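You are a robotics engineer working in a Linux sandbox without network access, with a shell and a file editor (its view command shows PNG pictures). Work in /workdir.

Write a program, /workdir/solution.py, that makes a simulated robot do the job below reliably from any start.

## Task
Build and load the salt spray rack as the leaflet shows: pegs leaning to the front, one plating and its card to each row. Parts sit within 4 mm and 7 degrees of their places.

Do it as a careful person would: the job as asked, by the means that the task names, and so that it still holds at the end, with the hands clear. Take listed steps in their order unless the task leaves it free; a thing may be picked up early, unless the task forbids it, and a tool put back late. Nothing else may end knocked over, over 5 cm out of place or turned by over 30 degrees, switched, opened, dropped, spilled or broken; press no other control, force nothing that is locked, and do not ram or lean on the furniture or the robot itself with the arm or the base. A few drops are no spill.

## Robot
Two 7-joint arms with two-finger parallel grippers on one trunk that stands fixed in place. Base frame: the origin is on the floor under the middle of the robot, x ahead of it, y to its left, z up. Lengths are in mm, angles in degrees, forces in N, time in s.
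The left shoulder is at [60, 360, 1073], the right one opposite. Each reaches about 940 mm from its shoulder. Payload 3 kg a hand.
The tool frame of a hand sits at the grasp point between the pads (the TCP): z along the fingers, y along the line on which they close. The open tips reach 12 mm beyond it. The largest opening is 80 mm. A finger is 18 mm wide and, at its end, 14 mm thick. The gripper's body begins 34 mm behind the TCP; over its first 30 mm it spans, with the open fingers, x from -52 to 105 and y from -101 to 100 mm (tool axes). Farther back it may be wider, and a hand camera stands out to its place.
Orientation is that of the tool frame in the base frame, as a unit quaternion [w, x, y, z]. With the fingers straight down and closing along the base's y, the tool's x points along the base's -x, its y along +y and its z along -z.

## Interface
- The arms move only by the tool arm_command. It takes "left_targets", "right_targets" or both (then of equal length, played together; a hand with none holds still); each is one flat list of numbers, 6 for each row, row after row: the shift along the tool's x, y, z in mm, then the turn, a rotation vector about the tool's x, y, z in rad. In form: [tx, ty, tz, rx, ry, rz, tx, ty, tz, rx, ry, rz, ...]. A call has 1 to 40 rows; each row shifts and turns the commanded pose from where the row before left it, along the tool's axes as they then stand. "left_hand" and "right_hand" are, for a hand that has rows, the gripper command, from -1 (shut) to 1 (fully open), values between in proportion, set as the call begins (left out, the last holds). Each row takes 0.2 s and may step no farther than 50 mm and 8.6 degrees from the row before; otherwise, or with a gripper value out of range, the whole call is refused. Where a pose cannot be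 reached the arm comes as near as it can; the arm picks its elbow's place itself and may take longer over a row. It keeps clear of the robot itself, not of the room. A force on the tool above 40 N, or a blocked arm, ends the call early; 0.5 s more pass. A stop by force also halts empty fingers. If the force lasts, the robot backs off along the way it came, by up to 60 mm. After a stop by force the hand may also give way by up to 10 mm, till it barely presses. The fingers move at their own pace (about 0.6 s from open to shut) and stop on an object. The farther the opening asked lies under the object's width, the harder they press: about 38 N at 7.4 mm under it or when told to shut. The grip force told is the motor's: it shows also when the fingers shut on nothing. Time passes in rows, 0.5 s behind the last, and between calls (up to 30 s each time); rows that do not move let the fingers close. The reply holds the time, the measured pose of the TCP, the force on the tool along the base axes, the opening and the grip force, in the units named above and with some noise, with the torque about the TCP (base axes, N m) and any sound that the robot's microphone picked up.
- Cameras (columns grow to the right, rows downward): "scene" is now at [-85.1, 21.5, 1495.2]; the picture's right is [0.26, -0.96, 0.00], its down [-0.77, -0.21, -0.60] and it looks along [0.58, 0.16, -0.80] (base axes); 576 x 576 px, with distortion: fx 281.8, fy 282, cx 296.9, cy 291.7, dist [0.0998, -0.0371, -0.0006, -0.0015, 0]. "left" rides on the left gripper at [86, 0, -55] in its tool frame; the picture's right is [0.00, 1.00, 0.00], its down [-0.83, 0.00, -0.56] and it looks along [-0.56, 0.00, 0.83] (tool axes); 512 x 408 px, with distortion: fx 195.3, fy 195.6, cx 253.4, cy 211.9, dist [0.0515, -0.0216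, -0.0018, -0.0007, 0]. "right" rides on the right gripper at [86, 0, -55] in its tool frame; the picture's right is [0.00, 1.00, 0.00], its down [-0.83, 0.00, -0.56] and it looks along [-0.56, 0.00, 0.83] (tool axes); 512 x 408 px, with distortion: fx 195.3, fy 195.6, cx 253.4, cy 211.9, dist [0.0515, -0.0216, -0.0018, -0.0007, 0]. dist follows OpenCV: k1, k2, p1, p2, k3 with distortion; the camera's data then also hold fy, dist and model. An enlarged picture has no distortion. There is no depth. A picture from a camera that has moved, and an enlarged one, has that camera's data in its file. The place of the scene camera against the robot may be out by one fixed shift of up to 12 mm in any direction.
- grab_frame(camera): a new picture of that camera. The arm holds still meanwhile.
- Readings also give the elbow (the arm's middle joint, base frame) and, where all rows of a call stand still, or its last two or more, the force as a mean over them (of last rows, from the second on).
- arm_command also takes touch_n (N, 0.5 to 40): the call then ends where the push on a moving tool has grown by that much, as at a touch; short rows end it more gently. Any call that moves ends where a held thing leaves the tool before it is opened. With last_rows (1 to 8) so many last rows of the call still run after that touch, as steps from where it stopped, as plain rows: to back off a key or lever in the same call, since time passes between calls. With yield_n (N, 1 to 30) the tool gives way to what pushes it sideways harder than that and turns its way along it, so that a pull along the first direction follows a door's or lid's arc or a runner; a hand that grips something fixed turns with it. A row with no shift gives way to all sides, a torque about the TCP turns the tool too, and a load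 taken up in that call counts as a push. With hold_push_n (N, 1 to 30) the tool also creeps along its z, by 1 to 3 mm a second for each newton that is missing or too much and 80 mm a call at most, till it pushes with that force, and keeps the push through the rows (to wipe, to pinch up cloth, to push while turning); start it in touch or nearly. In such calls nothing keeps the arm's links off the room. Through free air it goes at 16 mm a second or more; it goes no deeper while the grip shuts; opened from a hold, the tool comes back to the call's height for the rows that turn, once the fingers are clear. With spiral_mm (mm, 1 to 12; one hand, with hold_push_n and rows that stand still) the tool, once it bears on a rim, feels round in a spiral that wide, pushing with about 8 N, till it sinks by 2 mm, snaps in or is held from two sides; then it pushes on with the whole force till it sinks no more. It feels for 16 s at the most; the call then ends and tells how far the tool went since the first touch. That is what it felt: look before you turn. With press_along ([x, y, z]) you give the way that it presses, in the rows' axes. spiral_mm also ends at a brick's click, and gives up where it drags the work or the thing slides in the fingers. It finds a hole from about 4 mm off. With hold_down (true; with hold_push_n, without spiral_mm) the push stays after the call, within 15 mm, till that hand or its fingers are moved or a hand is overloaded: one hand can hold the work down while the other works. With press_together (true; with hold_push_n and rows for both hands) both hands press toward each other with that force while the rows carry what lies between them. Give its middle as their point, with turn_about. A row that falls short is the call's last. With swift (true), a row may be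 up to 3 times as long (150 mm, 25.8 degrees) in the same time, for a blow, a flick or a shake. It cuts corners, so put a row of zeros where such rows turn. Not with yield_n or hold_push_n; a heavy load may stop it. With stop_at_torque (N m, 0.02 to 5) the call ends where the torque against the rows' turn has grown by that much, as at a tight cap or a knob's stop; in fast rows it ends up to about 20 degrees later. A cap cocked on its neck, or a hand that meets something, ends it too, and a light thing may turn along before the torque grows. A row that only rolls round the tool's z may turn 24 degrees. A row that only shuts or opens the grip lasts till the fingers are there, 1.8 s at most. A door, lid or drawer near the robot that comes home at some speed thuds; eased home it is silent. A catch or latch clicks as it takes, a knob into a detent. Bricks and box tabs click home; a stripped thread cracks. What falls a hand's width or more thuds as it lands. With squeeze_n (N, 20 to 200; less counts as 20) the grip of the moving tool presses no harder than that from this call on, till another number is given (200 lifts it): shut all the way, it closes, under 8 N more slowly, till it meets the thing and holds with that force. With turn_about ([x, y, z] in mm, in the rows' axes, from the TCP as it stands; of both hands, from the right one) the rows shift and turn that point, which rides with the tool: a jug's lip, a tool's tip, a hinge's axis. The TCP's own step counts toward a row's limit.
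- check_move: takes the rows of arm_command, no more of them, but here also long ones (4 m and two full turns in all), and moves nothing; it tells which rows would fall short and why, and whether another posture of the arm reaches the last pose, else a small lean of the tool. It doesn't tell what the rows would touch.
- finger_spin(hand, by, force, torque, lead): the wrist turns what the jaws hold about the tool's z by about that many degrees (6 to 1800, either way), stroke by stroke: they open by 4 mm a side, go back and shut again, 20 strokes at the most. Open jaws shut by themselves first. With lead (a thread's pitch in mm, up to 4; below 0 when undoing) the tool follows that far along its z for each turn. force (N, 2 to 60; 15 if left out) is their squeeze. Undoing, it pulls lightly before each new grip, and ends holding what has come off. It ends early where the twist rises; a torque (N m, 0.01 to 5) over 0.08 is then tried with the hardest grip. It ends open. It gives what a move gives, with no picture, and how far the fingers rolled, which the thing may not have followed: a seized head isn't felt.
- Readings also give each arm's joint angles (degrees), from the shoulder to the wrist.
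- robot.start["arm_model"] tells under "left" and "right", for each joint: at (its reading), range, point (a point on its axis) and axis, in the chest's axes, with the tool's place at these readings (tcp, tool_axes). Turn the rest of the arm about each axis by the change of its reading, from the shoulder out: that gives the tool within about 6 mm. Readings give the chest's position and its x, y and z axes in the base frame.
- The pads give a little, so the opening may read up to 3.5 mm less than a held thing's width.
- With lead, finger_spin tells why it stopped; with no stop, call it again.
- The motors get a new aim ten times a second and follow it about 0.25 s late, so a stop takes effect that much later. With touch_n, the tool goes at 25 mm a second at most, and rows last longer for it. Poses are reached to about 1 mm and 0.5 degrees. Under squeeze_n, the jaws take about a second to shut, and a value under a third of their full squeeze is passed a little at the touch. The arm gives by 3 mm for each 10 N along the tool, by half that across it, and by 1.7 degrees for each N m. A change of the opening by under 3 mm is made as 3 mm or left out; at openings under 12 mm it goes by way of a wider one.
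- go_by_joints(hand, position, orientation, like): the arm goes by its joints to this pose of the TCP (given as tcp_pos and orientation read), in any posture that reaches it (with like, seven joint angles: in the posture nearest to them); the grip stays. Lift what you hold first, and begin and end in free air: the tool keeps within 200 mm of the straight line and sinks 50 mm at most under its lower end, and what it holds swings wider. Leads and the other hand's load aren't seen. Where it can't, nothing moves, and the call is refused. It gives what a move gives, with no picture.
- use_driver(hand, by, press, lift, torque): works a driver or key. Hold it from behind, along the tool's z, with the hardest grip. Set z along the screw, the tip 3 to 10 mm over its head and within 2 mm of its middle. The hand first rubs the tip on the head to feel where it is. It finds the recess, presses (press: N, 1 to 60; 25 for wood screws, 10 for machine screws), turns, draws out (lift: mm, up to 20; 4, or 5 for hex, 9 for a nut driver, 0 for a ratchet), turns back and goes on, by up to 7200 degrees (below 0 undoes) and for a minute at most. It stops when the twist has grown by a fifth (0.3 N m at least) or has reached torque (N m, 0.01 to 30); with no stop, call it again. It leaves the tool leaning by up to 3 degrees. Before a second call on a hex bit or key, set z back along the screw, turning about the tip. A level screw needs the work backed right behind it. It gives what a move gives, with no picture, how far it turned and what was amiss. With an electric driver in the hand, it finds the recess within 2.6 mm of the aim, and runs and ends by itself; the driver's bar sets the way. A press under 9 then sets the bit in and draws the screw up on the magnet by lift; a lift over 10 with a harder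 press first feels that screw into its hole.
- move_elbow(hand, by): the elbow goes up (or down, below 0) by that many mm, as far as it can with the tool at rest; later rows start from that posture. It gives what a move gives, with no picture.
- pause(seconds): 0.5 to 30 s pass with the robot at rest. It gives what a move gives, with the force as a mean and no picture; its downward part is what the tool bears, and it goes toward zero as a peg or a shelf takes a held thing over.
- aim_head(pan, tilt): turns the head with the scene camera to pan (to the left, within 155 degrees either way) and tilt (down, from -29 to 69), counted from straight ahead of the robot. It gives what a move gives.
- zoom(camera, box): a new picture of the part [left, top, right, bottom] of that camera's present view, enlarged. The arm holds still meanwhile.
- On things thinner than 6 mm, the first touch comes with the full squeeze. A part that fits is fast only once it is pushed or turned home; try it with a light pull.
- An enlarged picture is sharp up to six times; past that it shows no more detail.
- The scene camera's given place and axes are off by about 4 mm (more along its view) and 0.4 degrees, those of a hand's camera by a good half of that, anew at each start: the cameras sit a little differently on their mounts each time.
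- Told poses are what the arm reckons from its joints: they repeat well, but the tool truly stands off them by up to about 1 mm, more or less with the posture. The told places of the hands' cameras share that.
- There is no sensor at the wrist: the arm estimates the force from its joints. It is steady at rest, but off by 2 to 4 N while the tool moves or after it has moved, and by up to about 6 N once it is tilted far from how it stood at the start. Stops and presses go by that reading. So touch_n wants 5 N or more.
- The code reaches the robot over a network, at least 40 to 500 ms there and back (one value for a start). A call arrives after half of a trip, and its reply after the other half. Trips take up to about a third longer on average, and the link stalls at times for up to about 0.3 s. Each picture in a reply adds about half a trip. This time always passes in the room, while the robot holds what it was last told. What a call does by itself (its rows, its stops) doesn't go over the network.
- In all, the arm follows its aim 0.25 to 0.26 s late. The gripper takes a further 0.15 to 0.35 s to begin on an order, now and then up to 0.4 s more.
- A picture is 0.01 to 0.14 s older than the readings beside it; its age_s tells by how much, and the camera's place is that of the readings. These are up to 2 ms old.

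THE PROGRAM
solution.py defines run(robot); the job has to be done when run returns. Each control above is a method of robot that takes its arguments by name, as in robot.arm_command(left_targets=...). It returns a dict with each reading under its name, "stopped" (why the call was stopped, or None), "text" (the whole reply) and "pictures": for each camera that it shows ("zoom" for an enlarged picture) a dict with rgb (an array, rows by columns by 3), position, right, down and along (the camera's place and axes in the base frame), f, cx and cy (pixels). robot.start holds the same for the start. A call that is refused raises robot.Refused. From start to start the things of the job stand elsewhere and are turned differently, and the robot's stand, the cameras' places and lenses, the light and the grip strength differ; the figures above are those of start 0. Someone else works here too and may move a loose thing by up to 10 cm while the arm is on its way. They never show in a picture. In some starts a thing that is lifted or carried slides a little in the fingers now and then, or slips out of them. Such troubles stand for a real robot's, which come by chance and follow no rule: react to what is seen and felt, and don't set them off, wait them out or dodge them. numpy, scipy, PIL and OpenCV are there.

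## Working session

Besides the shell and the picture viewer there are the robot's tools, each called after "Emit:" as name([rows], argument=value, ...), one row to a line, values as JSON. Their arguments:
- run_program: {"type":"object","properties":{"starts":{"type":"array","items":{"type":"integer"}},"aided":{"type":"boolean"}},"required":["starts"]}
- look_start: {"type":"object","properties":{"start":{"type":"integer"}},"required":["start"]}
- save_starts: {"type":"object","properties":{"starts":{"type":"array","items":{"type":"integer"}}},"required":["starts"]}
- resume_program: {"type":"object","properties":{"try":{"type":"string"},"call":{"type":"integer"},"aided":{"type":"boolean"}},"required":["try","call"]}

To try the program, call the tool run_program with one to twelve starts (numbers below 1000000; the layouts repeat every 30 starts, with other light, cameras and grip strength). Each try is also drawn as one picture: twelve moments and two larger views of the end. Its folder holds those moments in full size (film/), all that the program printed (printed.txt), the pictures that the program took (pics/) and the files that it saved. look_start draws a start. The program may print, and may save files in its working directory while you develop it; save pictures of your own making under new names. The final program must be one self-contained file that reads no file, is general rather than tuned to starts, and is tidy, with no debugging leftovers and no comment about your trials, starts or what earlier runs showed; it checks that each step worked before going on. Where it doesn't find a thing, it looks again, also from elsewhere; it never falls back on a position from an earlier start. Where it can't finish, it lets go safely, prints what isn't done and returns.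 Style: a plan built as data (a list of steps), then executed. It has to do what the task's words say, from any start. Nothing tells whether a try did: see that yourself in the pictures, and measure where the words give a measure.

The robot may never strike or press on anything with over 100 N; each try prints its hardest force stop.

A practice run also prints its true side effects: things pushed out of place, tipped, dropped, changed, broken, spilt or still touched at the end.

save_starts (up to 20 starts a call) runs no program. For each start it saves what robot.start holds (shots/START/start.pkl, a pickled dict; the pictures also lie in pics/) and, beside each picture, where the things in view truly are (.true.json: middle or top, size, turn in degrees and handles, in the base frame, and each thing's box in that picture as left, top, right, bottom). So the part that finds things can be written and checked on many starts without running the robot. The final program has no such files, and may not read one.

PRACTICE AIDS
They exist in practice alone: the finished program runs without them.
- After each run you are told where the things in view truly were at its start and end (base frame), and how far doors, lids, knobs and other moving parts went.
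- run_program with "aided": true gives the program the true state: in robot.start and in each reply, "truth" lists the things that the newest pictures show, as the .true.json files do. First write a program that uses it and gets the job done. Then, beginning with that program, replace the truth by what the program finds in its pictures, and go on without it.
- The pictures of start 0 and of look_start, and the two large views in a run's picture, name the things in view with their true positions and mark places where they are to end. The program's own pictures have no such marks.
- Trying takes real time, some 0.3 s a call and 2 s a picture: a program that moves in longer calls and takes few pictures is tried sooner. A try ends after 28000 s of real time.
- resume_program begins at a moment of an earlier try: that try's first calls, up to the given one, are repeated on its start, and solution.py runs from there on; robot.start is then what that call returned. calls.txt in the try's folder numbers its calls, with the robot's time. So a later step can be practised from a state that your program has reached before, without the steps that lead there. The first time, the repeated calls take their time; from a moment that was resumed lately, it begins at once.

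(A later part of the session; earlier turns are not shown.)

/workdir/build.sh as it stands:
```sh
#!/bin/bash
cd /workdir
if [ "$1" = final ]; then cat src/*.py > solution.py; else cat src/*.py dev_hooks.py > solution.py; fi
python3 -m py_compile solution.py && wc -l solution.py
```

```bash
cd /workdir && cat src/40_arm.py src/50_bench.py
```

```text
# ---------------------------------------------------------------- the robot

class Setback(Exception):
    """Something did not go as planned; the step is taken up again."""


def camera_pose(picture):
    T = pose(*picture["position"])
    T[:3, :3] = Rotation.from_matrix(np.array([picture["right"], picture["down"], picture["along"]], float).T).as_matrix()
    return T


class Camera:
    """Takes enlarged pictures, which have no distortion."""

    def __init__(self, robot, name):
        self.robot, self.name, self.data = robot, name, robot.start["pictures"][name]
        self.white = np.array([120.0, 126.0, 129.0])

    def view(self, own_pose, points, screens=()):
        """A view that takes in all the points, as far as the camera's field allows."""
        data = self.data
        local = apply(inv(own_pose), points)
        rays = local[:, :2] / np.maximum(local[:, 2:], 0.4 * np.linalg.norm(local, axis=1, keepdims=True))
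        r2 = np.minimum((rays ** 2).sum(1, keepdims=True), 2)
        size = np.array(data["rgb"].shape[1::-1], float)
        pixels = [data["cx"], data["cy"]] + data["f"] * rays * (1 + data["dist"][0] * r2 + data["dist"][1] * r2 ** 2)
        low, high = np.clip(pixels.min(0), 0, size), np.clip(pixels.max(0), 0, size)
        half = size / 2 * np.clip(((high - low) / size).max(), 1 / 5, 1)
        middle = np.clip((low + high) / 2, half, size - half)
        reply = self.robot.zoom(camera=self.name, box=[float(v) for v in (*(middle - half), *(middle + half))])
        return View(reply["pictures"]["zoom"], own_pose, self.white, screens)


class Arm:
    """One arm with its gripper, its camera and the part that it holds."""
    OPEN = 80.0

    def __init__(self, robot, side):
        self.robot, self.side, self.reading = robot, side, robot.start
        self.sign = 1 if side == "left" else -1
        self.shoulder = np.array([60.0, 360.0 * self.sign, 1073.0])
        self.parking = pose(330, 700 * self.sign, 1130, 40 * self.sign) @ DOWN
        self.camera = Camera(robot, side)
        self.mount = inv(self.pose) @ camera_pose(self.camera.data)
        self.part = self.grasp = self.hold = None
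        self.is_stuck = False

    @property
    def pose(self):
        w, x, y, z = self.reading[self.side + "_orientation"]
        T = pose(*self.reading[self.side + "_tcp_pos"])
        T[:3, :3] = Rotation.from_quat([x, y, z, w]).as_matrix()
        return T

    @property
    def opening(self):
        return float(self.reading[self.side + "_width"])

    @property
    def held(self):
        return Body(self.part.solid, self.pose @ self.hold)

    def bodies(self, tool, opening=None):
        """The hand at that pose, and what it holds."""
        hand = Body(hand_solid(round(self.opening if opening is None else opening)), tool)
        return [hand, Body(self.part.solid, tool @ self.hold)] if self.part else [hand]

    def spin_and_tilt(self, tool):
        """The tool's turn about the vertical, counted within the wrist's range, and its tilt from straight down."""
        axis = np.cross([0, 0, -1], tool[:3, 2])
        slant = unit(axis) * np.radians(tilt(tool))
        spin = heading(twist(np.r_[0, 0, 0, -slant]) @ tool @ DOWN)
        return spin - 360 * round((spin - self.easiest_spin(tool)) / 360), slant

    def easiest_spin(self, tool):
        x, y, _ = apply(tool, (0, 0, -207)) - self.shoulder
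        return np.degrees(np.arctan2(y, x)) - 45 * self.sign

    def strain(self, tool):
        """A cost that is 0 well inside the arm's range and about 20 at its limits."""
        flange = apply(tool, (0, 0, -207)) - self.shoulder
        stretch = np.linalg.norm(flange - 88 * unit(flange - (flange @ tool[:3, 2]) * tool[:3, 2]))
        twisted = abs(self.spin_and_tilt(tool)[0] - self.easiest_spin(tool))
        return 20 * (max(0, (stretch - 630) / 80) ** 3 + max(0, (290 - stretch) / 120) ** 2 + max(0, (twisted - 110) / 50) ** 2)

    def between(self, start, end, step=40.0, turn=8.0):
        """Poses along a straight line from just after start to end, turning the way that the wrist can."""
        (spin0, tilt0), (spin1, tilt1) = self.spin_and_tilt(start), self.spin_and_tilt(end)
        if gap(start, end)[1] < 12:
            spin1 -= 360 * round((spin1 - spin0) / 360)
        angle = np.hypot(spin1 - spin0, np.degrees(np.linalg.norm(tilt1 - tilt0))) * 1.1
        count = int(max(gap(start, end)[0] / step, angle / turn)) + 1
        first, last = np.r_[start[:3, 3], tilt0, spin0], np.r_[end[:3, 3], tilt1, spin1]
        return [twist(v[:6]) @ pose(yaw=v[6]) @ DOWN for v in np.linspace(first, last, count + 1)[1:]]

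    def through(self, stations, **steps):
        return [T for a, b in zip([self.pose, *stations], stations) for T in self.between(a, b, **steps)]

    def rows(self, start, poses):
        return {self.side + "_targets": [float(v) for a, b in zip([start, *poses], poses) for v in untwist(inv(a) @ b)]}

    def can_reach(self, stations):
        reply = self.robot.check_move(**self.rows(self.pose, self.through(stations, step=300, turn=45)))
        return not any("would fall short" in key for key in reply)

    def follow(self, poses, opening=None, **options):
        """Moves through the poses; tells whether something stopped the arm on the way."""
        if opening is not None:
            options[self.side + "_hand"] = float(np.clip(opening / 40 - 1, -1, 1))
        start = self.pose
        for first in range(0, len(poses), 40):
            chunk = poses[first:first + 40]
            self.reading = self.robot.arm_command(**self.rows(start, chunk), **options)
            if self.part and ("left the tool" in (self.reading["stopped"] or "") or self.opening < self.grasp.width - 0.75 * self.grasp.pinch):
                self.part = None
                raise Setback("the part slipped out of the fingers")
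            if self.reading["stopped"]:
                return True
            start = chunk[-1]
        return False

    def go(self, stations):
        """A move through free air that comes to rest at each station."""
        for _ in range(2):
            if self.follow([T for a, b in zip([self.pose, *stations], stations) for T in (*self.between(a, b), b)]):
                raise Setback(self.reading["stopped"])
            if max(gap(self.pose, stations[-1])) < 4:
                return
            stations = stations[-1:]
        self.is_stuck = True
        raise Setback(f"the {self.side} arm fell short")

    def raise_elbow(self):
        """Rows let the elbow wander sideways; this brings it back over the line from the shoulder to the wrist."""
        sideways = unit(np.cross([0, 0, 1], apply(self.pose, (0, 0, -207)) - self.shoulder))
        if abs((self.reading[self.side + "_elbow"] - self.shoulder) @ sideways) > 60:
            self.reading = self.robot.move_elbow(hand=self.side, by=250)

    @property
    def is_wound_up(self):
        return self.is_stuck or np.abs(self.reading[self.side + "_joint angles"])[[0, 2, 4]].max() > 100

    def unwind(self):
        """Goes to the parking place by the joints, into a plain posture."""
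        self.is_stuck = False
        self.follow(self.through([self.clear_of_bench]))
        x, y, z, w = Rotation.from_matrix(self.parking[:3, :3]).as_quat().tolist()
        self.reading = self.robot.go_by_joints(hand=self.side, position=self.parking[:3, 3].tolist(), orientation=[w, x, y, z],
                                               like=[-50, -22, 0, 133, 0, 69, -10])

    @property
    def clear_of_bench(self):
        x, _, z = self.pose[:3, 3]
        return pose(min(0, 470 - x), 0, max(0, 1110 - z)) @ self.pose

    def feel(self, stations, step=5.0, force=10.0):
        """A slow move that ends at a touch; tells whether there was one."""
        return self.follow(self.through(stations, step=step, turn=2.5), touch_n=force)

    def grip(self, opening):
        if abs(self.opening - opening) > 1.5:
            self.follow([self.pose], opening)

    def look(self, points):
        return self.camera.view(self.pose @ self.mount, points, [Body(hand_solid(round(self.opening), False), self.pose)])

    def calibrate(self):
        """Finds where the camera truly sits from the edges of the hand's own pads."""
        self.follow([self.pose], PadEdges.opening)
        view = self.camera.view(self.mount, box((-12, 12), (-32, 32), (-10, 14)))
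        result = fit([Body(PadEdges(), np.eye(4))], [view], self.mount, (2.5, 2.5, 2.5, 0.05, 0.05, 0.3))
        if result.support > 0.7:
            self.mount = inv(result.move) @ self.mount
        return result.support > 0.7


# ---------------------------------------------------------------- what is where

def around(centre, radius):
    return tuple((c - radius, c + radius) for c in centre[:2])


def padded(bodies, margin):
    """Corners of boxes round the bodies, with a margin."""
    return np.vstack([apply(b.pose, box(*zip(b.solid.low - margin, b.solid.high + margin))) for b in bodies])


def level(move, about):
    """The part of a small move that keeps things flat on the bench, as it acts at a point."""
    x, y, _ = apply(move, about)
    return pose(x, y, 0, heading(move)) @ pose(*-about[:2])


def flat(T):
    return pose(*T[:2, 3], BENCH, heading(T))


class Bench:
    """The things on the bench as last seen, and the moves of the arms among them."""
    SURE, LIKELY = 0.66, 0.5
    MARGIN, CELL = 18.0, 5.0
    REACH = (150, 900), (-550, 850)
    SORTS = list(dict.fromkeys((step.kind, step.colour) for step in PLAN))

    def __init__(self, robot):
        self.robot = robot
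        self.arms = [Arm(robot, "left"), Arm(robot, "right")]
        self.scene = Camera(robot, "scene")
        self.scene_pose = camera_pose(self.scene.data)
        self.area = self.REACH
        self.top = Body(TOP, pose(z=BENCH))
        self.shoulders = [Body(SHOULDER, pose(*arm.shoulder)) for arm in self.arms]
        self.fixtures, self.rack, self.loose = {}, {}, []
        self.eyes, self.bare = [], None

    def things(self, *but):
        return [b for b in [*self.fixtures.values(), *self.rack.values(), *self.loose] if b not in but]

    def room(self, bodies, limit):
        return min(body.clearance(thing, limit) for body in bodies for thing in [self.top, *self.shoulders, *self.things()])

    # -- moving

    def travel(self, arm, target):
        """Takes the arm to the target by the shortest way that keeps clear of everything."""
        arm.raise_elbow()
        start = arm.pose
        ends = [(T[:3, 3], self.room(arm.bodies(T), self.MARGIN)) for T in (start, target)]
        bearable = max(arm.strain(start), arm.strain(target))

        def is_clear(tool, care):
            wanted = min(care * self.MARGIN, *(room + care * np.linalg.norm(tool[:3, 3] - end) / 4 for end, room in ends))
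            return arm.strain(tool) < bearable + 6 / care and self.room(arm.bodies(tool), self.MARGIN) > wanted - 1.5

        def length(route):
            return sum(gap(a, b)[0] + 10 for a, b in zip([start, *route], route))
        routes = []
        for up, over, back in itertools.product((0, 15, 35, 65, 110, 170, 280), (0, 20, 50, 110, 240), (0, 60, 140)):
            routes.append([pose(-back, 0, rise) @ T for rise, T in ((up, start), (over, target)) if rise or back] + [target])
        routes.sort(key=length)
        for care in (1.0, 0.5, 0.15):
            refusals = 0
            for route in routes:
                poses = arm.through(route, step=12, turn=5)
                if refusals < 4 and all(is_clear(T, care) for first in (3, 1, 2, 0) for T in poses[first::4]):
                    if arm.can_reach(route):
                        return arm.go(route)
                    refusals += 1
        arm.is_stuck = True
        raise Setback(f"the {arm.side} arm has no clear way")

    def park(self, *arms):
        for arm in arms:
            if not arm.is_wound_up and gap(arm.pose, arm.parking)[0] > 10:
                with contextlib.suppress(Setback):
                    self.travel(arm, arm.parking)
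            if arm.is_wound_up or gap(arm.pose, arm.parking)[0] > 10:
                arm.unwind()

    def call_on(self, arm):
        self.park(*(other for other in self.arms if other is not arm or arm.is_wound_up))

    def overlook(self, point, radius, arms=None):
        """Brings a hand's camera over the point, at another place than the last few times; returns that arm."""
        distance, options = 150 + 1.2 * radius, []
        arms = arms or [arm for arm in self.arms if arm.part] or self.arms
        for arm, yaw, pitch, slant in itertools.product(arms, range(-180, 180, 45), (0, 15), (15, 30, 45)):
            turned = pose(yaw=yaw) @ DOWN @ pose(pitch=pitch)
            eye = point - distance * apply(pose(yaw=yaw, pitch=-slant), (0, 0, -1))
            tool = pose(*eye - apply(turned, arm.mount[:3, 3])) @ turned
            stale = sum(max(0, 1 - np.linalg.norm(eye - old) / (0.55 * distance)) for old in self.eyes[-3:])
            hidden = any(fixture.hides(eye, np.array([point + (0, 0, 25)]))[0] for fixture in self.fixtures.values())
            away, turn = gap(arm.pose, tool)
            if slant + pitch <= 45:
                options.append((arm.strain(tool) + slant / 8 + turn / 90 + away / 400 + 12 * stale + 20 * hidden, arm, tool, eye))
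        roomy = (option for option in sorted(options, key=lambda o: o[0]) if self.room(option[1].bodies(option[2], Arm.OPEN), 30) >= 30)
        for _, arm, tool, eye in itertools.islice(roomy, 6):
            self.call_on(arm)
            if arm.can_reach([tool]):
                self.travel(arm, tool)
                if not arm.part:
                    arm.grip(Arm.OPEN)
                self.eyes.append(eye)
                return arm
        raise Setback("there is no room to look from above")

    # -- looking

    def scene_view(self, area, height=80):
        return self.scene.view(self.scene_pose, box(*area, (BENCH, BENCH + height)))

    def scene_sights(self):
        """The bench in strips, each with its view, while the arms are out of the way."""
        self.park(*self.arms)
        depth, (right, left) = self.area
        borders = np.linspace(right, left, 5)
        return [(self.scene_view((depth, (a - 140, b + 140))), (depth, (a - 15, b + 15))) for a, b in zip(borders, borders[1:])]

    def hand_view(self, spot, radius, arms=None):
        arm = self.overlook(spot, radius, arms)
        view = arm.look(box(*around(spot, radius), (BENCH, BENCH + 60)))
        view.screens += arm.bodies(arm.pose)[1:]
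        return view

    def find_base(self, view, area, lift=1.0):
        """The base in that area, by the best of several fits: its front face and its top can pass for each other."""
        for _, base in detect([(view, area)], BASE, "grey", pose(z=BENCH), (-135, -45), lift=lift):
            guesses = [base.moved(pose(x)) for x in (0, -12, 12, -24, 24)]
            result, base = max(((settle(guess, [view], 4, 0.8, lift=lift), guess) for guess in guesses), key=lambda f: f[0].support)
            if result.support > self.LIKELY:
                return base.moved(result.move)
        raise Setback("the base is not in sight")

    def turn_head(self, pan):
        self.robot.aim_head(pan=pan, tilt=53)
        self.scene_pose = camera_pose(self.robot.grab_frame(camera="scene")["pictures"]["scene"])

    def survey(self):
        """Calibrates the cameras and finds the bench, the base and what stands behind it."""
        self.area = self.REACH
        for arm in self.arms:
            arm.go([arm.clear_of_bench, arm.parking])
        overview = self.scene_view(self.area, 300)
        base = self.find_base(overview, self.area, lift=6)
        close = self.scene.view(self.scene_pose, padded([base], 30))
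        seen = self.find_base(close, around(base.centre, 40), lift=5)
        self.scene.white = overview.white = np.median(close.rgb[close.silhouette([seen])], axis=0)
        self.rack["base"] = base = Body(BASE, flat(seen.pose))
        self.correct_scene(base.pose @ inv(seen.pose), overview)
        for arm in self.arms[::-1]:
            calibrated = arm.calibrate()
            view = self.hand_view(base.centre, 150, [arm])
            arm.camera.white = view.white = np.median(view.rgb[view.silhouette([base]) & ~view.silhouette(view.screens)], axis=0)
            if not (calibrated or arm.calibrate()):
                raise Setback(f"the {arm.side} camera does not show the fingers")
        seen = flat(self.find_base(view, around(base.centre, 130)).pose)
        if gap(base.pose, seen)[0] < 25:
            self.correct_scene(seen @ inv(base.pose), overview)
        base.pose = seen

    def correct_scene(self, move, overview):
        """Shifts the head camera's pose, and finds the bench's edges, the wall and the leaflet with it."""
        self.scene_pose = overview.pose = move @ self.scene_pose
        overview.eye = overview.pose[:3, 3]
        xs, ys = np.arange(100, 1000, 3.0), np.arange(-600, 900, 3.0)
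        green = overview.flatten(overview.likeness("bench"), xs, ys, BENCH) > 0.5
        self.area = tuple(axis[np.flatnonzero(counts > 0.2 * counts.max())[[0, -1]]] for axis, counts in ((xs, green.sum(1)), (ys, green.sum(0))))
        back = self.area[0][1]
        self.fixtures["wall"] = Body(WALL, pose(back))
        behind = ((back - 130, back), around(self.rack["base"].centre, 250)[1])
        self.find_fixture("leaflet", [(overview, behind)], LEAFLET, "paper", (-105, -75))

    def find_fixture(self, name, sights, solid, colour, yaws):
        for quality, body in detect(sights, solid, colour, pose(z=BENCH), yaws):
            if quality > self.LIKELY:
                self.fixtures[name] = body

    def missing(self, kind, colour):
        """How many parts of that sort are neither in the rack, nor in a hand, nor seen lying about."""
        wanted = sum(step.kind is kind and step.colour == colour and step.name not in self.rack for step in PLAN)
        known = [*self.loose, *(arm.part for arm in self.arms if arm.part)]
        return wanted - sum(part.kind is kind and part.colour == colour for part in known)

    def missing_sorts(self):
        return [sort for sort in self.SORTS if self.missing(*sort) > 0]

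    def take_stock(self, least=SURE):
        """Finds the missing parts: with the head camera, then with the hands' cameras, first where it showed likely ones."""
        sights = self.scene_sights()
        self.find_fixture("stand", sights, STAND, "wood", (-180, 0))
        self.find_fixture("tray", sights, TRAY, "white", (-90, 90))
        doubtful = []
        for kind, colour in sorted(self.missing_sorts(), key=lambda sort: -sort[0].solid.size):
            for quality, body in detect(sights, kind.solid, colour, kind.rests[0], kind.yaws, self.missing(kind, colour), self.things()):
                if quality > (self.SURE if kind in (ENDS, BARS) else self.LIKELY):
                    self.loose.append(Part(body.solid, body.pose, colour, kind))
                else:
                    doubtful.append((body.centre, 60 + kind.solid.size / 2))
        self.map_bare_bench(self.scene_view(self.area))
        depth, (right, left) = self.area
        sweep = [np.array([np.mean(depth), y, BENCH]) for y in np.linspace(left - 150, right + 150, 5)]
        fellows = [part.centre for part in self.loose if any(part.kind is kind for kind, _ in self.missing_sorts())]
        sweep.sort(key=lambda spot: sum(np.linalg.norm(spot - centre) for centre in fellows or [self.rack["base"].centre]))
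        if "stand" in self.fixtures and any(kind is CARDS for kind, _ in self.missing_sorts()):
            doubtful.append((self.fixtures["stand"].centre, 110))
        for spot, radius in doubtful + [(spot, 210) for spot in sweep]:
            if self.missing_sorts():
                self.review(spot, radius, least)

    def grid(self):
        return [np.arange(low, high, self.CELL) for low, high in self.area]

    def map_bare_bench(self, view):
        """Notes which cells of the bench hold nothing but known things."""
        known = view.silhouette([thing for thing in self.things() if thing.solid is not WALL])
        bare = view.flatten(np.maximum(view.match("bench"), known), *self.grid(), BENCH) > 0.5
        self.bare = ndimage.binary_closing(bare, iterations=2)

    def level_ground(self, *but):
        """A function that tells for places on the bench how far it is to the nearest edge of the bench or of anything on it."""
        free = self.bare.copy()
        for thing in self.things(*but):
            points = apply(thing.pose, thing.solid.points[thing.solid.points[:, 2] <= thing.solid.high[2]])
            cells = np.rint((points[:, :2] - [low for low, _ in self.area]) / self.CELL).astype(int)
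            free[tuple(cells[((cells >= 0) & (cells < free.shape)).all(1)].T)] = False
        return RegularGridInterpolator(self.grid(), self.CELL * ndimage.distance_transform_edt(free), bounds_error=False, fill_value=0)

    def ground_under(self, x, y):
        """The known thing that lies at a place, if any, and the height of what one would set a part on there."""
        eye = np.array([x, y, BENCH + 1000])
        for thing in self.things():
            depth = thing.solid.cast(apply(inv(thing.pose), eye), -thing.pose[2:3, :3])[0][0]
            if depth < 1000:
                return thing, eye[2] - depth
        return None, BENCH

    def confirm(self, part, view, shift, least, share):
        """Corrects a loose part's pose by a view; tells whether enough of its edges and of its colour are there."""
        others, turn = self.things(part), 100 * shift / part.solid.size
        result = settle(part, [view], shift, turn, others, *((shift, turn) if part.askew else (min(1.5, shift / 2), 0.3)))
        seen = part.moved(result.move)
        if result.support < least or view.colour_share(seen, part.colour, others) < share:
            return False
        part.pose = seen.pose
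        return True

    def review(self, spot, radius=150, least=SURE):
        """Looks round a spot from above, forgets the parts that are gone and finds the missing ones."""
        spot = np.r_[spot[:2], BENCH]
        views = [self.hand_view(spot, radius)]
        for part in [part for part in self.loose if np.linalg.norm(part.centre - spot) < 0.8 * radius]:
            if views[0].shows(part.corners).mean() > 0.9 and not self.confirm(part, views[0], 2.5, 0.5, 0.3):
                self.loose.remove(part)
        if self.missing_sorts():
            views.append(self.hand_view(spot, radius))
        for kind, colour in self.missing_sorts():
            for quality, part in hunt(views, around(spot, radius), kind, colour, self.missing(kind, colour), self.things()):
                if quality > least:
                    if kind is CARDS and part.pose[2, 2] < 0.9 and is_upside_down(part, max(views, key=lambda view: view.silhouette([part]).sum())):
                        part.pose = part.pose @ pose(z=40, pitch=180)
                    self.loose.append(part)

    def shift_rack(self, move):
        for body in self.rack.values():
            body.pose = move @ body.pose

    def find_rack(self):
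        """Looks at the base from above and takes the rack to be where it now stands."""
        base, rack = self.rack["base"], list(self.rack.values())
        view = self.hand_view(base.centre, 210)
        result = fit(rack, [view], base.pose, (6, 6, 1, 0.2, 0.2, 2), self.things(*rack))
        if result.support < self.SURE:
            self.shift_rack(flat(self.find_base(view, around(base.centre, 130)).pose) @ inv(base.pose))
            result = fit(rack, [view], base.pose, (3, 3, 1, 0.2, 0.2, 1), self.things(*rack))
        self.shift_rack(level(result.move, base.centre))
```

```bash
cd /workdir && cat src/30_vision.py; cat off4.py off_base.py off5.py drop_hooks.py dev_hooks.py
```

```text
# ---------------------------------------------------------------- pictures

# Ranges of brightness, warmth (red over blue) and greenness, as logarithms against the grey of the rack's base.
COLOURS = {
    "bench": ((-1.7, -0.4), (-1.3, -0.15), (0.22, 0.8)),
    "grey": ((-0.9, 0.22), (-0.22, 0.17), (-0.1, 0.12)),
    "white": ((-0.05, 0.9), (0.05, 0.3), (-0.1, 0.14)),
    "paper": ((0.1, 0.9), (-0.15, 0.08), (-0.1, 0.1)),
    "wood": ((-1.3, 0.2), (0.45, 1.05), (-0.05, 0.22)),
    "black": ((-3.0, -0.7), (-0.3, 0.25), (-0.15, 0.15)),
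    "gold": ((-1.3, 0.3), (0.7, 2.2), (0.2, 0.8)),
    "silver": ((-0.55, 0.8), (-0.35, 0.05), (0.0, 0.2)),
    "green": ((-1.6, 0.1), (-0.25, 0.6), (0.3, 1.4)),
    "red": ((-1.6, 0.1), (0.6, 2.4), (-1.0, -0.12)),
    "blue": ((-1.6, 0.1), (-2.0, -0.45), (-0.35, 0.15)),
}


class View:
    """An undistorted picture, the pose of its camera, and the bodies of the robot that stand in its way."""

    def __init__(self, picture, camera_pose, white, screens=()):
        self.pose, self.white, self.screens = camera_pose, white, list(screens)
        self.eye = camera_pose[:3, 3]
        self.focal, self.middle = picture["f"], np.array([picture["cx"], picture["cy"]])
        self.rgb = cv2.GaussianBlur(np.asarray(picture["rgb"], np.float32), (0, 0), 0.8)
        self.likenesses = {}

    def pixels(self, points):
        local = apply(inv(self.pose), points)
        return self.middle + self.focal * local[..., :2] / np.maximum(local[..., 2:], 1e-3)

    def shows(self, points, screens=()):
        pixels = self.pixels(points)
        seen = ((pixels > 3) & (pixels < np.array(self.rgb.shape[1::-1]) - 4)).all(1)
        for body in [*self.screens, *screens]:
            if seen.any():
                seen[seen] = ~body.hides(self.eye, points[seen])
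        return seen

    def sample(self, image, pixels, border=cv2.BORDER_CONSTANT):
        return cv2.remap(image, np.clip(pixels, -9e3, 9e3).astype(np.float32), None, cv2.INTER_LINEAR, borderMode=border)

    def silhouette(self, bodies):
        mask = np.zeros(self.rgb.shape[:2], np.uint8)
        for body in bodies:
            for piece in body.solid.pieces:
                corners = apply(body.pose, piece)
                if (apply(inv(self.pose), corners)[:, 2] > 5).all():
                    cv2.fillConvexPoly(mask, cv2.convexHull(np.rint(self.pixels(corners)).astype(np.int32)), 1)
        return mask > 0

    def match(self, colour):
        """For each pixel, from 0 to 1, how well it has that colour."""
        red, green, blue = np.moveaxis(np.log((self.rgb + 4) / (self.white + 4)), -1, 0)
        features = (red + green + blue) / 3, red - blue, green - (red + blue) / 2
        inside = [np.minimum(f - low, high - f) / (0.15 * (high - low)) for f, (low, high) in zip(features, COLOURS[colour])]
        return np.clip(np.min(inside, axis=0) + 0.5, 0, 1).astype(np.float32)

    def likeness(self, colour):
        """The match for that colour, with bores, letters and other holes filled in."""
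        if colour not in self.likenesses:
            match = self.match(colour)
            self.likenesses[colour] = np.maximum(match, ndimage.binary_fill_holes(match > 0.8))
        return self.likenesses[colour]

    def colour_share(self, body, colour, screens=()):
        """The share of what shows of the body that has that colour."""
        rows, columns = (index[::len(index) // 400 + 1] for index in np.nonzero(self.silhouette([body])))
        if len(rows) == 0:
            return 0.0
        rays = unit(np.c_[np.c_[columns, rows] - self.middle, np.full(len(rows), self.focal)]) @ self.pose[:3, :3].T
        depth = body.solid.cast(apply(inv(body.pose), self.eye), rays @ body.pose[:3, :3])[0]
        seen = np.isfinite(depth) & self.shows(self.eye + rays * np.minimum(depth, 1e4)[:, None], screens)
        return self.likeness(colour)[rows, columns][seen].sum() / max(seen.sum(), 1)

    def colour_spill(self, body, colour, screens):
        """The share of a rim round the body that has that colour without a known thing being there."""
        inner = ndimage.binary_dilation(self.silhouette([body]), iterations=2)
        rim = ndimage.binary_dilation(inner, iterations=4) & ~inner
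        alike = self.silhouette([other for other in screens if other.colour == colour or other.solid is LEAFLET])
        return self.likeness(colour)[rim & ~alike].sum() / max(rim.sum(), 1)

    def flatten(self, image, xs, ys, z):
        """The picture laid onto a level plane, rows along x."""
        return self.sample(image, self.pixels(np.stack(np.broadcast_arrays(xs[:, None], ys, z), axis=-1)))


# ---------------------------------------------------------------- searching by silhouette

def stencil(body, eye, level, cell, half):
    """The body's shadow from the eye on a level plane, as weights: positive inside and negative on a rim around it."""
    mask = np.zeros((2 * half + 1,) * 2, np.uint8)
    for piece in body.solid.pieces:
        rays = apply(body.pose, piece) - eye
        shadow = (eye + rays * (level - eye[2]) / rays[:, 2:] - body.centre)[:, 1::-1] / cell + half
        cv2.fillConvexPoly(mask, cv2.convexHull(np.rint(shadow * 16).astype(np.int32)), 1, shift=4)
    rim = cv2.dilate(mask, np.ones((7, 7))) - mask
    return (mask / mask.sum() - rim / rim.sum()).astype(np.float32)


def search(view, likeness, solid, rest, area, yaws):
    """Scores and bodies for the places in the area (low and high x, y) where the solid may lie in that resting pose."""
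    resting = Body(solid, rest)
    level, extent = resting.centre[2], np.abs(resting.corners - resting.centre).max(0)
    radius, height = np.hypot(*extent[:2]), view.eye[2] - level
    cell = np.clip(radius / 30, 1, 5)
    steps = int(min(1.5 * height / extent[2], 200 / cell)) + 1
    found = []
    for x, y in itertools.product(*(np.arange(low + steps * cell, high + steps * cell, 2 * steps * cell) for low, high in area)):
        lean = np.hypot(x - view.eye[0], y - view.eye[1]) / (height - extent[2])
        half = int((radius * height / (height - extent[2]) + extent[2] * lean) / cell) + 5
        offsets = np.arange(-steps - half, steps + half + 1) * cell
        image = view.flatten(likeness, x + offsets, y + offsets, level)
        if image.sum() * cell ** 2 < radius ** 2 / 5 or image[half:-half, half:-half].max() < 0.5:
            continue
        for yaw in np.arange(*yaws, np.degrees(2 * cell / radius)):
            body = resting.moved(pose(x, y, 0, yaw) @ pose(*-resting.centre[:2]))
            scores = cv2.matchTemplate(image, stencil(body, view.eye, level, cell, half), cv2.TM_CCORR)
            for i, j in np.argwhere((scores > 0.3) & (scores == cv2.dilate(scores, np.ones((15, 15))))):
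                place = x + (i - steps) * cell, y + (j - steps) * cell
                if all(low <= v <= high for v, (low, high) in zip(place, area)):
                    found.append((scores[i, j], body.moved(pose(place[0] - x, place[1] - y))))
    return found


# ---------------------------------------------------------------- fitting edges

class Edges:
    """The edges of some bodies that one view should show: points, directions and weights."""

    def __init__(self, view, bodies, screens):
        rows = []
        for body in bodies:
            solid = body.solid
            index = solid.edges_seen_from(apply(inv(body.pose), view.eye))
            found = np.c_[apply(body.pose, solid.points[index]), solid.tangents[index] @ body.pose[:3, :3].T, solid.shares[index]]
            rows.append(found[view.shows(found[:, :3], [other for other in [*bodies, *screens] if other is not body])])
        rows = np.vstack(rows)
        rows = rows[::len(rows) // 700 + 1]
        self.view, self.points, self.tangents, self.weights = view, rows[:, :3], rows[:, 3:6], rows[:, 6]

    def place(self, move, frame):
        """Projects the moved edges, and reckons by how many pixels a twist of frame shifts each across itself."""
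        view = self.view
        points = apply(move, self.points)
        self.pixels = view.pixels(points)
        self.along = unit(view.pixels(points + 0.1 * self.tangents @ move[:3, :3].T) - self.pixels)
        self.across = self.along[:, ::-1] * [-1, 1]
        depth = apply(inv(view.pose), points)[:, 2:]
        slope = np.c_[view.focal * self.across, -(self.across * (self.pixels - view.middle)).sum(1)] / depth
        slope = slope @ view.pose[:3, :3].T @ frame[:3, :3]
        self.per_mm = np.linalg.norm(slope, axis=1)
        self.jacobian = np.c_[slope, np.cross(apply(inv(frame), points), slope)]

    def contrast(self, half):
        """The picture's slope across each edge, from half pixels on one side to as many on the other."""
        line = self.pixels[:, None] + np.arange(-half - 1, half + 2)[:, None] * self.across[:, None]
        profile = np.mean([self.view.sample(self.view.rgb, line + k * self.along[:, None], cv2.BORDER_REPLICATE)
                           for k in (-3, -1.5, 0, 1.5, 3)], axis=0)
        return np.linalg.norm(profile[:, 2:] - profile[:, :-2], axis=2) / 2

    def votes(self, twists):
        """For each twist, the weight of the edges that it brings near an edge in the picture."""
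        shifts = self.jacobian.astype(np.float32) @ twists.T.astype(np.float32)
        half, slack = int(min(3 * shifts.std(1).max(), 200)) + 3, int(0.25 * shifts.std()) + 1
        contrast = self.contrast(half)
        strength = np.maximum(contrast - 1.5, 0) / (contrast + 5)
        strength = cv2.blur(cv2.dilate(strength, np.ones((1, 2 * slack - 1))), (slack | 1, 1))
        columns = np.clip(np.rint(shifts).astype(int) + half, 0, 2 * half)
        return self.weights @ np.take_along_axis(strength, columns, 1)

    def nearest(self, within):
        """The offset in mm to the most likely edge in the picture, and how sure that edge is."""
        reach = np.maximum(2.0, within * self.per_mm)[:, None]
        half = int(np.median(reach)) + 2
        contrast, offsets = self.contrast(half), np.arange(1 - half, half)
        before, at, after = contrast[:, :-2], contrast[:, 1:-1], contrast[:, 2:]
        score = ((at >= after) & (at > before) & (at > 2.5)) * np.sqrt(np.minimum(at, 30)) * np.exp(-1.5 * (offsets / reach) ** 2)
        best = np.arange(len(score)), score.argmax(1)
        fraction = 0.5 * (before[best] - after[best]) / np.minimum(before[best] - 2 * at[best] + after[best], -1e-6)
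        return (offsets[best[1]] + np.clip(fraction, -1, 1)) / self.per_mm, (score[best] > 0) * np.minimum(at[best] / 12, 1)


@dataclass(eq=False)
class Fit:
    move: np.ndarray
    support: float


def fit(bodies, views, frame, spread, screens=()):
    """Finds the one move, of about spread (mm, degrees) in frame's axes, that lays the bodies' edges on the pictures'."""
    sigma = np.r_[spread[:3], np.radians(spread[3:])]
    guesses = np.random.default_rng(0).normal(size=(3000, 6))
    guesses[0] = 0
    x = np.zeros(6)
    for stage in (1.0, 0.45, 0.2, 0.08, -0.8, -0.5, -0.4):
        moved = frame @ twist(x)
        if stage in (1.0, 0.45, -0.8):
            anchor = moved
            edges = [Edges(view, [body.moved(moved @ inv(frame)) for body in bodies], screens) for view in views]
            edges = [e for e in edges if len(e.points) >= 8]
            if not edges:
                return Fit(np.eye(4), 0.0)
        for e in edges:
            e.place(moved @ inv(anchor), moved)
        weights = np.concatenate([e.weights for e in edges])
        if stage > 0:
            steps = guesses * sigma * stage
            score = sum(e.votes(steps) for e in edges) / weights.sum() - 0.002 * (((x + steps) / sigma) ** 2).sum(1)
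            step = steps[score.argmax()]
        else:
            offsets, sureness = np.hstack([e.nearest(-stage) for e in edges])
            per_mm = np.concatenate([e.per_mm for e in edges])
            jacobian = np.vstack([e.jacobian for e in edges]) / per_mm[:, None]
            noise, step = np.maximum(0.15, 0.5 / per_mm), np.zeros(6)
            for _ in range(6):
                misfit = (offsets - jacobian @ step) / noise
                w = weights * sureness / (1 + misfit ** 2) / (3 * noise) ** 2
                step = np.linalg.solve(jacobian.T @ (jacobian * w[:, None]) + np.diag(sigma ** -2),
                                       jacobian.T @ (w * offsets) - x / sigma ** 2)
        x = untwist(twist(x) @ twist(step))
    return Fit(frame @ twist(x) @ inv(frame), weights @ ((sureness > 0) & (np.abs(misfit) < 2.5)) / weights.sum())


def settle(body, views, shift, turn, screens=(), lift=1.0, tilt=0.3):
    """Fits a body that rests on something level."""
    return fit([body], views, pose(*body.centre), (shift, shift, lift, tilt, tilt, turn), screens)


def shortlist(sights, solid, colour, rests, yaws, known, count):
    """Up to count likely bodies that are none of the known ones, with score and view; sights are views with their areas."""
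    candidates = []
    for view, area in sights:
        taken = view.silhouette([*view.screens, *(b for b in known if b.solid is LEAFLET or b.colour == colour)])
        likeness = view.likeness(colour) * np.where(taken, np.float32(0.25), np.float32(1))
        candidates += [(score, body, view) for rest in rests for score, body in search(view, likeness, solid, rest, area, yaws)]
    listed = []
    for score, body, view in sorted(candidates, key=lambda c: -c[0]):
        rivals = [other for _, other, _ in listed if other.surrounds(body.centre, 6)]
        if len(listed) < count and len(rivals) <= len(rests) and all(gap(other.pose, body.pose)[1] > 20 for other in rivals) \
                and not any(other.solid is solid and other.surrounds(body.centre, 2) for other in known):
            listed.append((score, body, view))
    return listed


def best_apart(rated, known, count):
    """The best of the rated bodies that neither touch each other nor reach into known ones."""
    chosen = []
    for quality, body in sorted(rated, key=lambda r: -r[0]):
        if all(body.clearance(other, 0) > -4 for other in known) and all(body.clearance(other, 1) > 0 for _, other in chosen):
            chosen.append((quality, body))
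    return chosen[:count]


def detect(sights, solid, colour, rest, yaws, count=1, known=(), lift=1.0):
    """Up to count bodies in that resting pose, best first, each with a quality from 0 to 1."""
    rated = []
    for score, body, view in shortlist(sights, solid, colour, [rest], yaws, known, 2 * count + 4):
        result = settle(body, [view], max(2.5, solid.size / 70), 350 / solid.size, known, lift)
        rated.append(((score + result.support) / 2, Body(solid, result.move @ body.pose, colour)))
    return best_apart(rated, known, count)


def hunt(views, area, kind, colour, count, known):
    """Like detect, for parts that may lie any way and on other things; it takes views from different sides."""
    def rate(body, support):
        shown = [view for view in views if view.shows(body.corners, known).mean() > 0.3]
< truncated lines 271-276 >
...y.corners[:, 2].min() < BENCH + 20:
            result = settle(body, views, 3.0, 400 / kind.solid.size, known, lift=1.5)
            part = Part(kind.solid, result.move @ body.pose, colour, kind)
            rated.append((rate(part, result.support) + 0.04, part))
        for spread in ((3, 3, 14, 14, 14, 8), (2, 2, 5, 8, 8, 5)):
            ray = Rotation.align_vectors([view.eye - body.centre], [(0, 0, 1)])[0].as_rotvec()
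            result = fit([body], views, twist(np.r_[body.centre, ray]), spread, known)
            body = body.moved(result.move)
        if body.corners[:, 2].min() > BENCH - 4:
            rated.append((rate(body, result.support), Part(kind.solid, body.pose, colour, kind, askew=True)))
    return best_apart(rated, known, count)


def is_upside_down(card, view):
    """Whether the card's pale letter lies in its lower half."""
    face = 2 * np.sign(apply(inv(card.pose), view.eye)[1])
    letter = box(np.arange(-6, 7), (face,), np.arange(21, 35))
    upper, lower = (view.sample(view.rgb, view.pixels(apply(card.pose @ flip, letter))[None]).min(2).mean()
                    for flip in (pose(), pose(z=40, pitch=180)))
    return lower > upper
# offline check of recovery planning: off4.py kind starts...
import sys,time,pickle
__name__='x'
exec(open('w6.py').read())
exec(''.join(open(f).read() for f in sorted(glob.glob('src/[456]*.py'))))
class Fake:
    Refused=KeyError
    def __init__(s,n): s.start=pickle.load(open(f'shots/{n}/start.pkl','rb'))
Arm.can_reach=lambda s,st:True
Bench.call_on=lambda s,a:None
_c=cheapest; last=[0]
def cheapest(o,e,c):
    r=_c(o,e,c)
    if c==10 and r: last[0]=r[0][0]
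    return r
def make(s):
    base,leaf,wall,red,blue,stand=world(s); j=Job(Fake(s)); b=j.bench
    b.fixtures=dict(leaflet=leaf,wall=wall,stand=stand); b.rack['base']=Body(BASE,base); b.area=W[s]['area']
    b.bare=np.ones([len(a) for a in b.grid()],bool); b.bare[[0,-1]]=False; b.bare[:,[0,-1]]=False; b.bare[:,b.grid()[1]>base[1,3]+430]=False
    nuts=[T for n,T in W[s]['things'] if 'nut' in n]
    c=np.mean([T[:3,3] for T in nuts],0); yaw=heading(nuts[0])+90; T=pose(*c[:2],750,yaw)@pose(18.75,0); b.fixtures['tray']=Body(TRAY,T,'white')
    for n,P in W[s]['things']:
        if 'end' in n: b.loose.append(Part(END,P,'white',ENDS))
        if 'bar' in n: b.loose.append(Part(BAR,P,'white',BARS))
        if 'nut' in n: b.loose.append(Part(NUT,P,n.split()[0],NUTS))
    for x,y in ((75,50),(75,-50),(-25,0),(-75,0)): b.loose.append(Part(NUT,T@pose(x,y,3,30),'black',NUTS))
    for col,x in (('red',-50),('green',0),('blue',50)): b.loose.append(Part(CARD,stand.pose@pose(x,0,5),col,CARDS))
    return j,b
kind=globals()[sys.argv[1]]
for s in map(int,sys.argv[2:]):
  out=[]; t0=time.time()
  for trial in range(3):
    g=np.random.default_rng(s*10+trial); j,b=make(s)
    steps=[st for st in PLAN if st.kind is kind]; step=steps[g.integers(len(steps))] if kind is not ENDS else steps[1]
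    for st in PLAN[:PLAN.index(step)]:
        c=[p for p in b.loose if p.kind is st.kind and p.colour==st.colour]; b.loose.remove(c[g.integers(len(c))]); b.rack[st.name]=Part(st.kind.solid,j.goal(st),st.colour,st.kind)
    c=[p for p in b.loose if p.kind is kind and p.colour==step.colour]; p=c[0]
    for q in c: b.loose.remove(q)
    for _ in range(3000):
        rest=kind.rests[1+g.integers(len(kind.rests)-1)]; yaw=g.uniform(0,360) if kind in(NUTS,CARDS) else heading(p.pose)+g.normal()*12
        body=Body(kind.solid,pose(yaw=yaw)@rest); xy=p.centre[:2]+g.normal(size=2)*(25 if kind is NUTS else 35)
        body=body.moved(pose(*xy-body.centre[:2])); body=body.moved(pose(z=b.ground_under(*xy)[1]-body.corners[:,2].min()))
        if b.area[0][0]+5<xy[0]<b.area[0][1]-5 and all(body.moved(pose(z=.7)).clearance(t,1)>.3 for t in b.things()): break
    else: out.append('--'); continue
    p=Part(kind.solid,body.pose,p.colour,kind); b.loose.append(p); txt='[%.0f,%.0f'%(p.centre[0]-b.area[0][0],p.centre[2]-750)+']'
    for hop in range(5):
        ch=j.planner.to_seat([p],j.goal(step))
        if ch: txt+=f' seat{last[0]:.0f}'; break
        ch=j.planner.to_take([p],kind.grasps+kind.rough_grasps); tag=''
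        if not ch:
            txt+=f' no{last[0]:.0f}'
            for o in j.planner.in_the_way([p]): ch=ch or j.planner.to_take([o],o.kind.grasps+o.kind.rough_grasps); tag='N'
        if not ch: txt+=' FAIL'; break
        a,tk=ch; txt+=f' {tag}{a.side[0]}{last[0]:.0f}'; q=tk.part; b.loose.remove(q); q.pose=tk.place
        x,y,z,w=Rotation.from_matrix(tk.tool[:3,:3]).as_quat(); a.reading=dict(a.reading)|{a.side+'_tcp_pos':tk.tool[:3,3],a.side+'_orientation':[w,x,y,z]}
        a.part,a.grasp,a.hold=q,tk.grasp,inv(tk.grasp.pose)
        try: put=j.planner.to_bench(a)
        except Setback: txt+=f' NOPLACE{last[0]:.0f}'; break
        txt+=f'>{last[0]:.0f}'; a.part=None; P=put.place
        up=np.argmax(abs(P[2,:3])); ax=P[:3,up]*np.sign(P[2,up]); R=Rotation.align_vectors([(0,0,1)],[ax])[0].as_rotvec(); c0=Body(q.solid,P).centre
        q.pose=pose(*c0)@twist(np.r_[0,0,0,R])@pose(*-c0)@P; q.pose=pose(z=b.ground_under(*c0[:2])[1]-q.corners[:,2].min())@q.pose; b.loose.append(q)
    else: txt+=' LOOP'
    out.append(txt)
  print(s,' | '.join(out),'%.0fs'%(time.time()-t0),flush=True)
# offline check of recovery planning: off4.py kind starts...
import sys,time,pickle
__name__='x'
exec(open('w6.py').read())
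exec(''.join(open(f).read() for f in sorted(glob.glob('src/[456]*.py'))))
class Fake:
    Refused=KeyError
    def __init__(s,n): s.start=pickle.load(open(f'shots/{n}/start.pkl','rb'))
Arm.can_reach=lambda s,st:True
Bench.call_on=lambda s,a:None
_c=cheapest; last=[0]
def cheapest(o,e,c):
    r=_c(o,e,c)
    if c==10 and r: last[0]=r[0][0]
    return r
def make(s):
    base,leaf,wall,red,blue,stand=world(s); j=Job(Fake(s)); b=j.bench
    b.fixtures=dict(leaflet=leaf,wall=wall,stand=stand); b.rack['base']=Body(BASE,base); b.area=W[s]['area']
    b.bare=np.ones([len(a) for a in b.grid()],bool); b.bare[[0,-1]]=False; b.bare[:,[0,-1]]=False; b.bare[:,b.grid()[1]>base[1,3]+430]=False
    nuts=[T for n,T in W[s]['things'] if 'nut' in n]
    c=np.mean([T[:3,3] for T in nuts],0); yaw=heading(nuts[0])+90; T=pose(*c[:2],750,yaw)@pose(18.75,0); b.fixtures['tray']=Body(TRAY,T,'white')
    for n,P in W[s]['things']:
        if 'end' in n: b.loose.append(Part(END,P,'white',ENDS))
        if 'bar' in n: b.loose.append(Part(BAR,P,'white',BARS))
        if 'nut' in n: b.loose.append(Part(NUT,P,n.split()[0],NUTS))
    for x,y in ((75,50),(75,-50),(-25,0),(-75,0)): b.loose.append(Part(NUT,T@pose(x,y,3,30),'black',NUTS))
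    for col,x in (('red',-50),('green',0),('blue',50)): b.loose.append(Part(CARD,stand.pose@pose(x,0,5),col,CARDS))
    return j,b
exec(open('off_base.py').read())
N={id(BASE):'base',id(END):'end',id(BAR):'bar',id(NUT):'nut',id(CARD):'card',id(STAND):'stand',id(LEAFLET):'leaflet',id(TRAY):'tray',id(SHOULDER):'shoulder'}
for s in (0,2,5):
    j,b=make(s); b.loose=[]
    for st in PLAN[:-3]: b.rack[st.name]=Part(st.kind.solid,j.goal(st),st.colour,st.kind)
    for st in PLAN[-3:]:
        for g in CARDS.grasps[7:]:
            for r in j.planner.reaches(CARDS,g,j.goal(st)):
                h=Body(hand_solid(31),r.tool); cl=sorted((round(h.clearance(t,12),1),N.get(id(t.solid),'wall')) for t in b.things()+b.shoulders)[:2]
                if r.tool[0,2]>0: print(s,st.name,(inv(j.goal(st))@r.tool)[:3,3].round(),'cam up' if r.tool[2,0]>0 else 'cam down',[round(a.strain(r.tool)) for a in b.arms],cl)
        b.rack[st.name]=Part(st.kind.solid,j.goal(st),st.colour,st.kind)

# ======== practice drops
_PROB={id(END):.5,id(BAR):.4,id(NUT):.2,id(CARD):.5}; _RNG=[None]; _LAST=[None]
_go=Arm.go
def go(self,stations):
    if _RNG[0] is None: _RNG[0]=np.random.default_rng(int(self.robot.start['left_tcp_pos'][0]*10))
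    g=_RNG[0]; st=[x.function for x in _i.stack(0)[1:3]]
    if self.part and st[0]=='take':
        _LAST[0]=None
        if not getattr(Arm,'_done',{}).get((id(self.part.solid),self.part.colour,len(_J[0].bench.rack))) and g.random()<_PROB[id(self.part.solid)]:
            Arm._done={**getattr(Arm,'_done',{}),(id(self.part.solid),self.part.colour,len(_J[0].bench.rack)):1}
            if g.random()<.6:
                _go(self,stations); big=self.part.solid.size>100
                T=self.pose@pose(pitch=g.uniform(-1,1)*(8 if big else 25),roll=g.choice([-1,1])*g.uniform(8,14))
                if self.part.solid is END and (T@self.hold@pose(z=50))[0,3]<(T@self.hold)[0,3]: T=self.pose@inv(inv(self.pose)@T)
                self.part=None; self.follow(self.through([pose(z=10)@T])); self.grip(self.opening+25); _p('   DROP lift')
                raise Setback('practice drop')
            _LAST[0]=g.uniform(.15,.8)
    if self.part and st[0]=='travel' and _LAST[0]:
        P=self.through(stations,step=20); k=max(1,int(len(P)*_LAST[0])); _LAST[0]=None
        self.follow(P[:k]); self.part=None; self.follow(P[k:k+4] or [self.pose],self.opening+25); _p('   DROP carry')
        raise Setback('practice drop')
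    _go(self,stations)
Arm.go=go
_J=[None]; _ji=Job.__init__
def ji(self,r): _ji(self,r); _J[0]=self
Job.__init__=ji


# ======== dev hooks
import time as _t, inspect as _i, json as _j, traceback as _tb
np.set_printoptions(precision=1, suppress=True, linewidth=200)
_T0=_t.time(); _N=[0]; _LOG=[]
def _e(T): return np.r_[T[:3,3],Rotation.from_matrix(T[:3,:3]).as_euler('ZYX',degrees=True)]
def _u(T): v=untwist(T); return np.r_[v[:3],np.degrees(v[3:])]
_NAMES={id(BASE):'base',id(END):'end',id(BAR):'bar',id(NUT):'nut',id(CARD):'card',id(STAND):'stand',id(LEAFLET):'leaflet',id(TRAY):'tray'}
_f=open('log.txt','w')
def _p(*a): print(*a,file=_f,flush=True)
_print=print
def print(*a,**k):
    if 'from its place' not in str(a[0]) or 'sits' in str(a[0]): _print(*a,**k)
    if 'file' not in k: _print('>>>',*a,file=_f,flush=True)
_fit=fit
def fit(bodies,views,frame,spread,screens=()):
    r=_fit(bodies,views,frame,spread,screens)
    st=[s.function for s in _i.stack(0)[1:4]]
    if 'detect' in st or 'find_base' in st or 'hunt' in st: return r
    _N[0]+=1; v=views[-1]
    _p(f'  fit#{_N[0]}',st[2] if st[0]=='settle' else st[1] if st[0][0]=='<' else st[0],_NAMES.get(id(bodies[0].solid),'pads'),_u(inv(frame)@r.move@frame),f'sup {r.support:.2f} f {v.focal:.0f}')
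    im=np.ascontiguousarray(np.clip(v.rgb[...,::-1]*1.2,0,255).astype(np.uint8))
    try:
        for q in v.pixels(Edges(v,[b.moved(r.move) for b in bodies],screens).points): cv2.circle(im,tuple(np.round(q*16).astype(int)),12,(0,0,255),-1,cv2.LINE_AA,4)
    except Exception: pass
    cv2.imwrite(f'f{_N[0]:03d}.jpg',im,[cv2.IMWRITE_JPEG_QUALITY,80])
    return r
_detect=detect
def detect(views,solid,colour,*a,**k):
    t=_t.time(); r=_detect(views,solid,colour,*a,**k)
    _p('  detect',_NAMES.get(id(solid)),colour,len(views),[f'{q:.2f}{_e(b.pose)}' for q,b in r],f'{_t.time()-t:.1f}s'); return r
_follow=Arm.follow
def follow(self,poses,opening=None,**o):
    try: return _follow(self,poses,opening,**o)
    finally:
        r=self.reading; s=self.side; st=[x.function for x in _i.stack(0)[1:4]]
        _p(f"{r['time']:.0f}s",s[0],'/'.join(st[::-1]),len(poses),self.pose[:3,3],'err',_u(inv(poses[-1])@self.pose),'w',r[s+'_width'],r[s+'_gripper_force'],'F',r[s+'_contact_force'],'q',np.round(r[s+'_joint angles']).astype(int).tolist(),(r['stopped'] or '')[:110],*[f'{k}={r[k]}' for k in r if 'sound' in k or 'hear' in k])
Arm.follow=follow
_cs=View.colour_share
def cs(self,body,colour,screens=()):
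    r=_cs(self,body,colour,screens)
    if _i.stack(0)[1].function in('confirm','measure'): _p('  colour',colour,f'{r:.2f}')
    return r
View.colour_share=cs
import pickle as _pk
_TRUTH=[None]
def _dump(o):
    class P(_pk.Pickler):
        def persistent_id(self,x):
            if isinstance(x,(Solid,Kind)):
                for k,v in globals().items():
                    if v is x: return k
        def reducer_override(self,x):
            if isinstance(x,(Solid,Body,View)): return dict,((('_class',type(x).__name__),*((k,v.astype(np.float16) if k=='rgb' else {} if k=='likenesses' else v) for k,v in x.__dict__.items())),)
            return NotImplemented
    with open(f'h{_N[0]:03d}.pkl','wb') as f: P(f).dump(o)
_hunt=hunt
def hunt(views,area,kind,colour,count,known):
    t=_t.time(); r=_hunt(views,area,kind,colour,count,known); _N[0]+=1
    _p(f'  hunt#{_N[0]}',_NAMES.get(id(kind.solid)),colour,[f'{q:.2f}{"A" if b.askew else ""}{np.r_[b.centre,_e(b.pose)[3:]]}' for q,b in r],f'{_t.time()-t:.1f}s')
    word={'white':'bar' if kind is BARS else 'end'}.get(colour,colour)
    tr=[(x['centre'],x['yaw'],x['tilt']) for x in _TRUTH[0] or [] if word in x['name'] and not any(np.linalg.norm(k.centre-x['centre'])<6 for k in known)]
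    if tr: _p('    truth',tr)
    ims=[]
    for v in views:
        im=np.ascontiguousarray(np.clip(v.rgb[...,::-1]*1.2,0,255).astype(np.uint8))
        for q,b in r:
            for u in v.pixels(Edges(v,[b],known).points): cv2.circle(im,tuple(np.round(u*16).astype(int)),9,(0,0,255),-1,cv2.LINE_AA,4)
        ims.append(im)
    cv2.imwrite(f'f{_N[0]:03d}.jpg',np.hstack(ims),[cv2.IMWRITE_JPEG_QUALITY,85]); _dump((views,area,kind,colour,count,known,tr))
    return r
def _timed(cls,name,show):
    old=getattr(cls,name)
    def new(self,*a):
        t=_t.time(); r=old(self,*a); _p('  ',name,show(r) if r is not None else None,f'{_t.time()-t:.1f}s'); return r
    setattr(cls,name,new)
_R=lambda r:f'{_e(r.tool)} tilt {tilt(r.tool):.0f} w {r.grasp.width:.1f} cramp {r.cramp:.1f}'
_timed(Planner,'to_seat',lambda r:f'{r[0].side} {_R(r[1])} -> {_R(r[2])}'); _timed(Planner,'to_take',lambda r:f'{r[0].side} {_R(r[1])}')
_timed(Planner,'to_bench',_R); _timed(Planner,'stand_shift',_e)
_cheap=cheapest
def cheapest(o,e,c):
    r=_cheap(o,e,c)
    if c>1: _p('   costs',np.array([x[0] for x in r[:5]]))
    return r
def _wrap(name):
    old=getattr(Arm,name)
    def new(self,*a):
        r0=self.reading; old(self,*a); r=self.reading; s=self.side
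        if r is not r0: _p(f"{r['time']:.0f}s",s[0],name,self.pose[:3,3],'elbow',r0[s+'_elbow'],r[s+'_elbow'],'q',np.round(r[s+'_joint angles']).astype(int).tolist(),(r['stopped'] or '')[:110])
    setattr(Arm,name,new)
_wrap('raise_elbow'); _wrap('unwind')
_can=Arm.can_reach
def can(self,stations):
    reply=self.robot.check_move(**self.rows(self.pose,self.through(stations,step=300,turn=45)))
    ok=not any("would fall short" in key for key in reply)
    if not ok: _p('  check_move',self.side,reply['text'][:300].replace('\n',' '))
    return ok
Arm.can_reach=can
_run=run
def run(robot):
    if 'truth' in robot.start:
        z=robot.zoom
        class W:
            def __getattr__(s,k): return getattr(R0,k)
            def zoom(s,**k):
                r=z(**k); _TRUTH[0]=r.get('truth',_TRUTH[0]); return r
        R0=robot; robot=W()
    try: _run(robot)
    except Exception: _p(_tb.format_exc()); _print(_tb.format_exc()[-300:])
    _print('real %.0f s'%(_t.time()-_T0))
```

```bash
cd /workdir && ./build.sh && python3 -c "import ast;ast.parse(open('solution.py').read())"
```

```text
1730 solution.py
```

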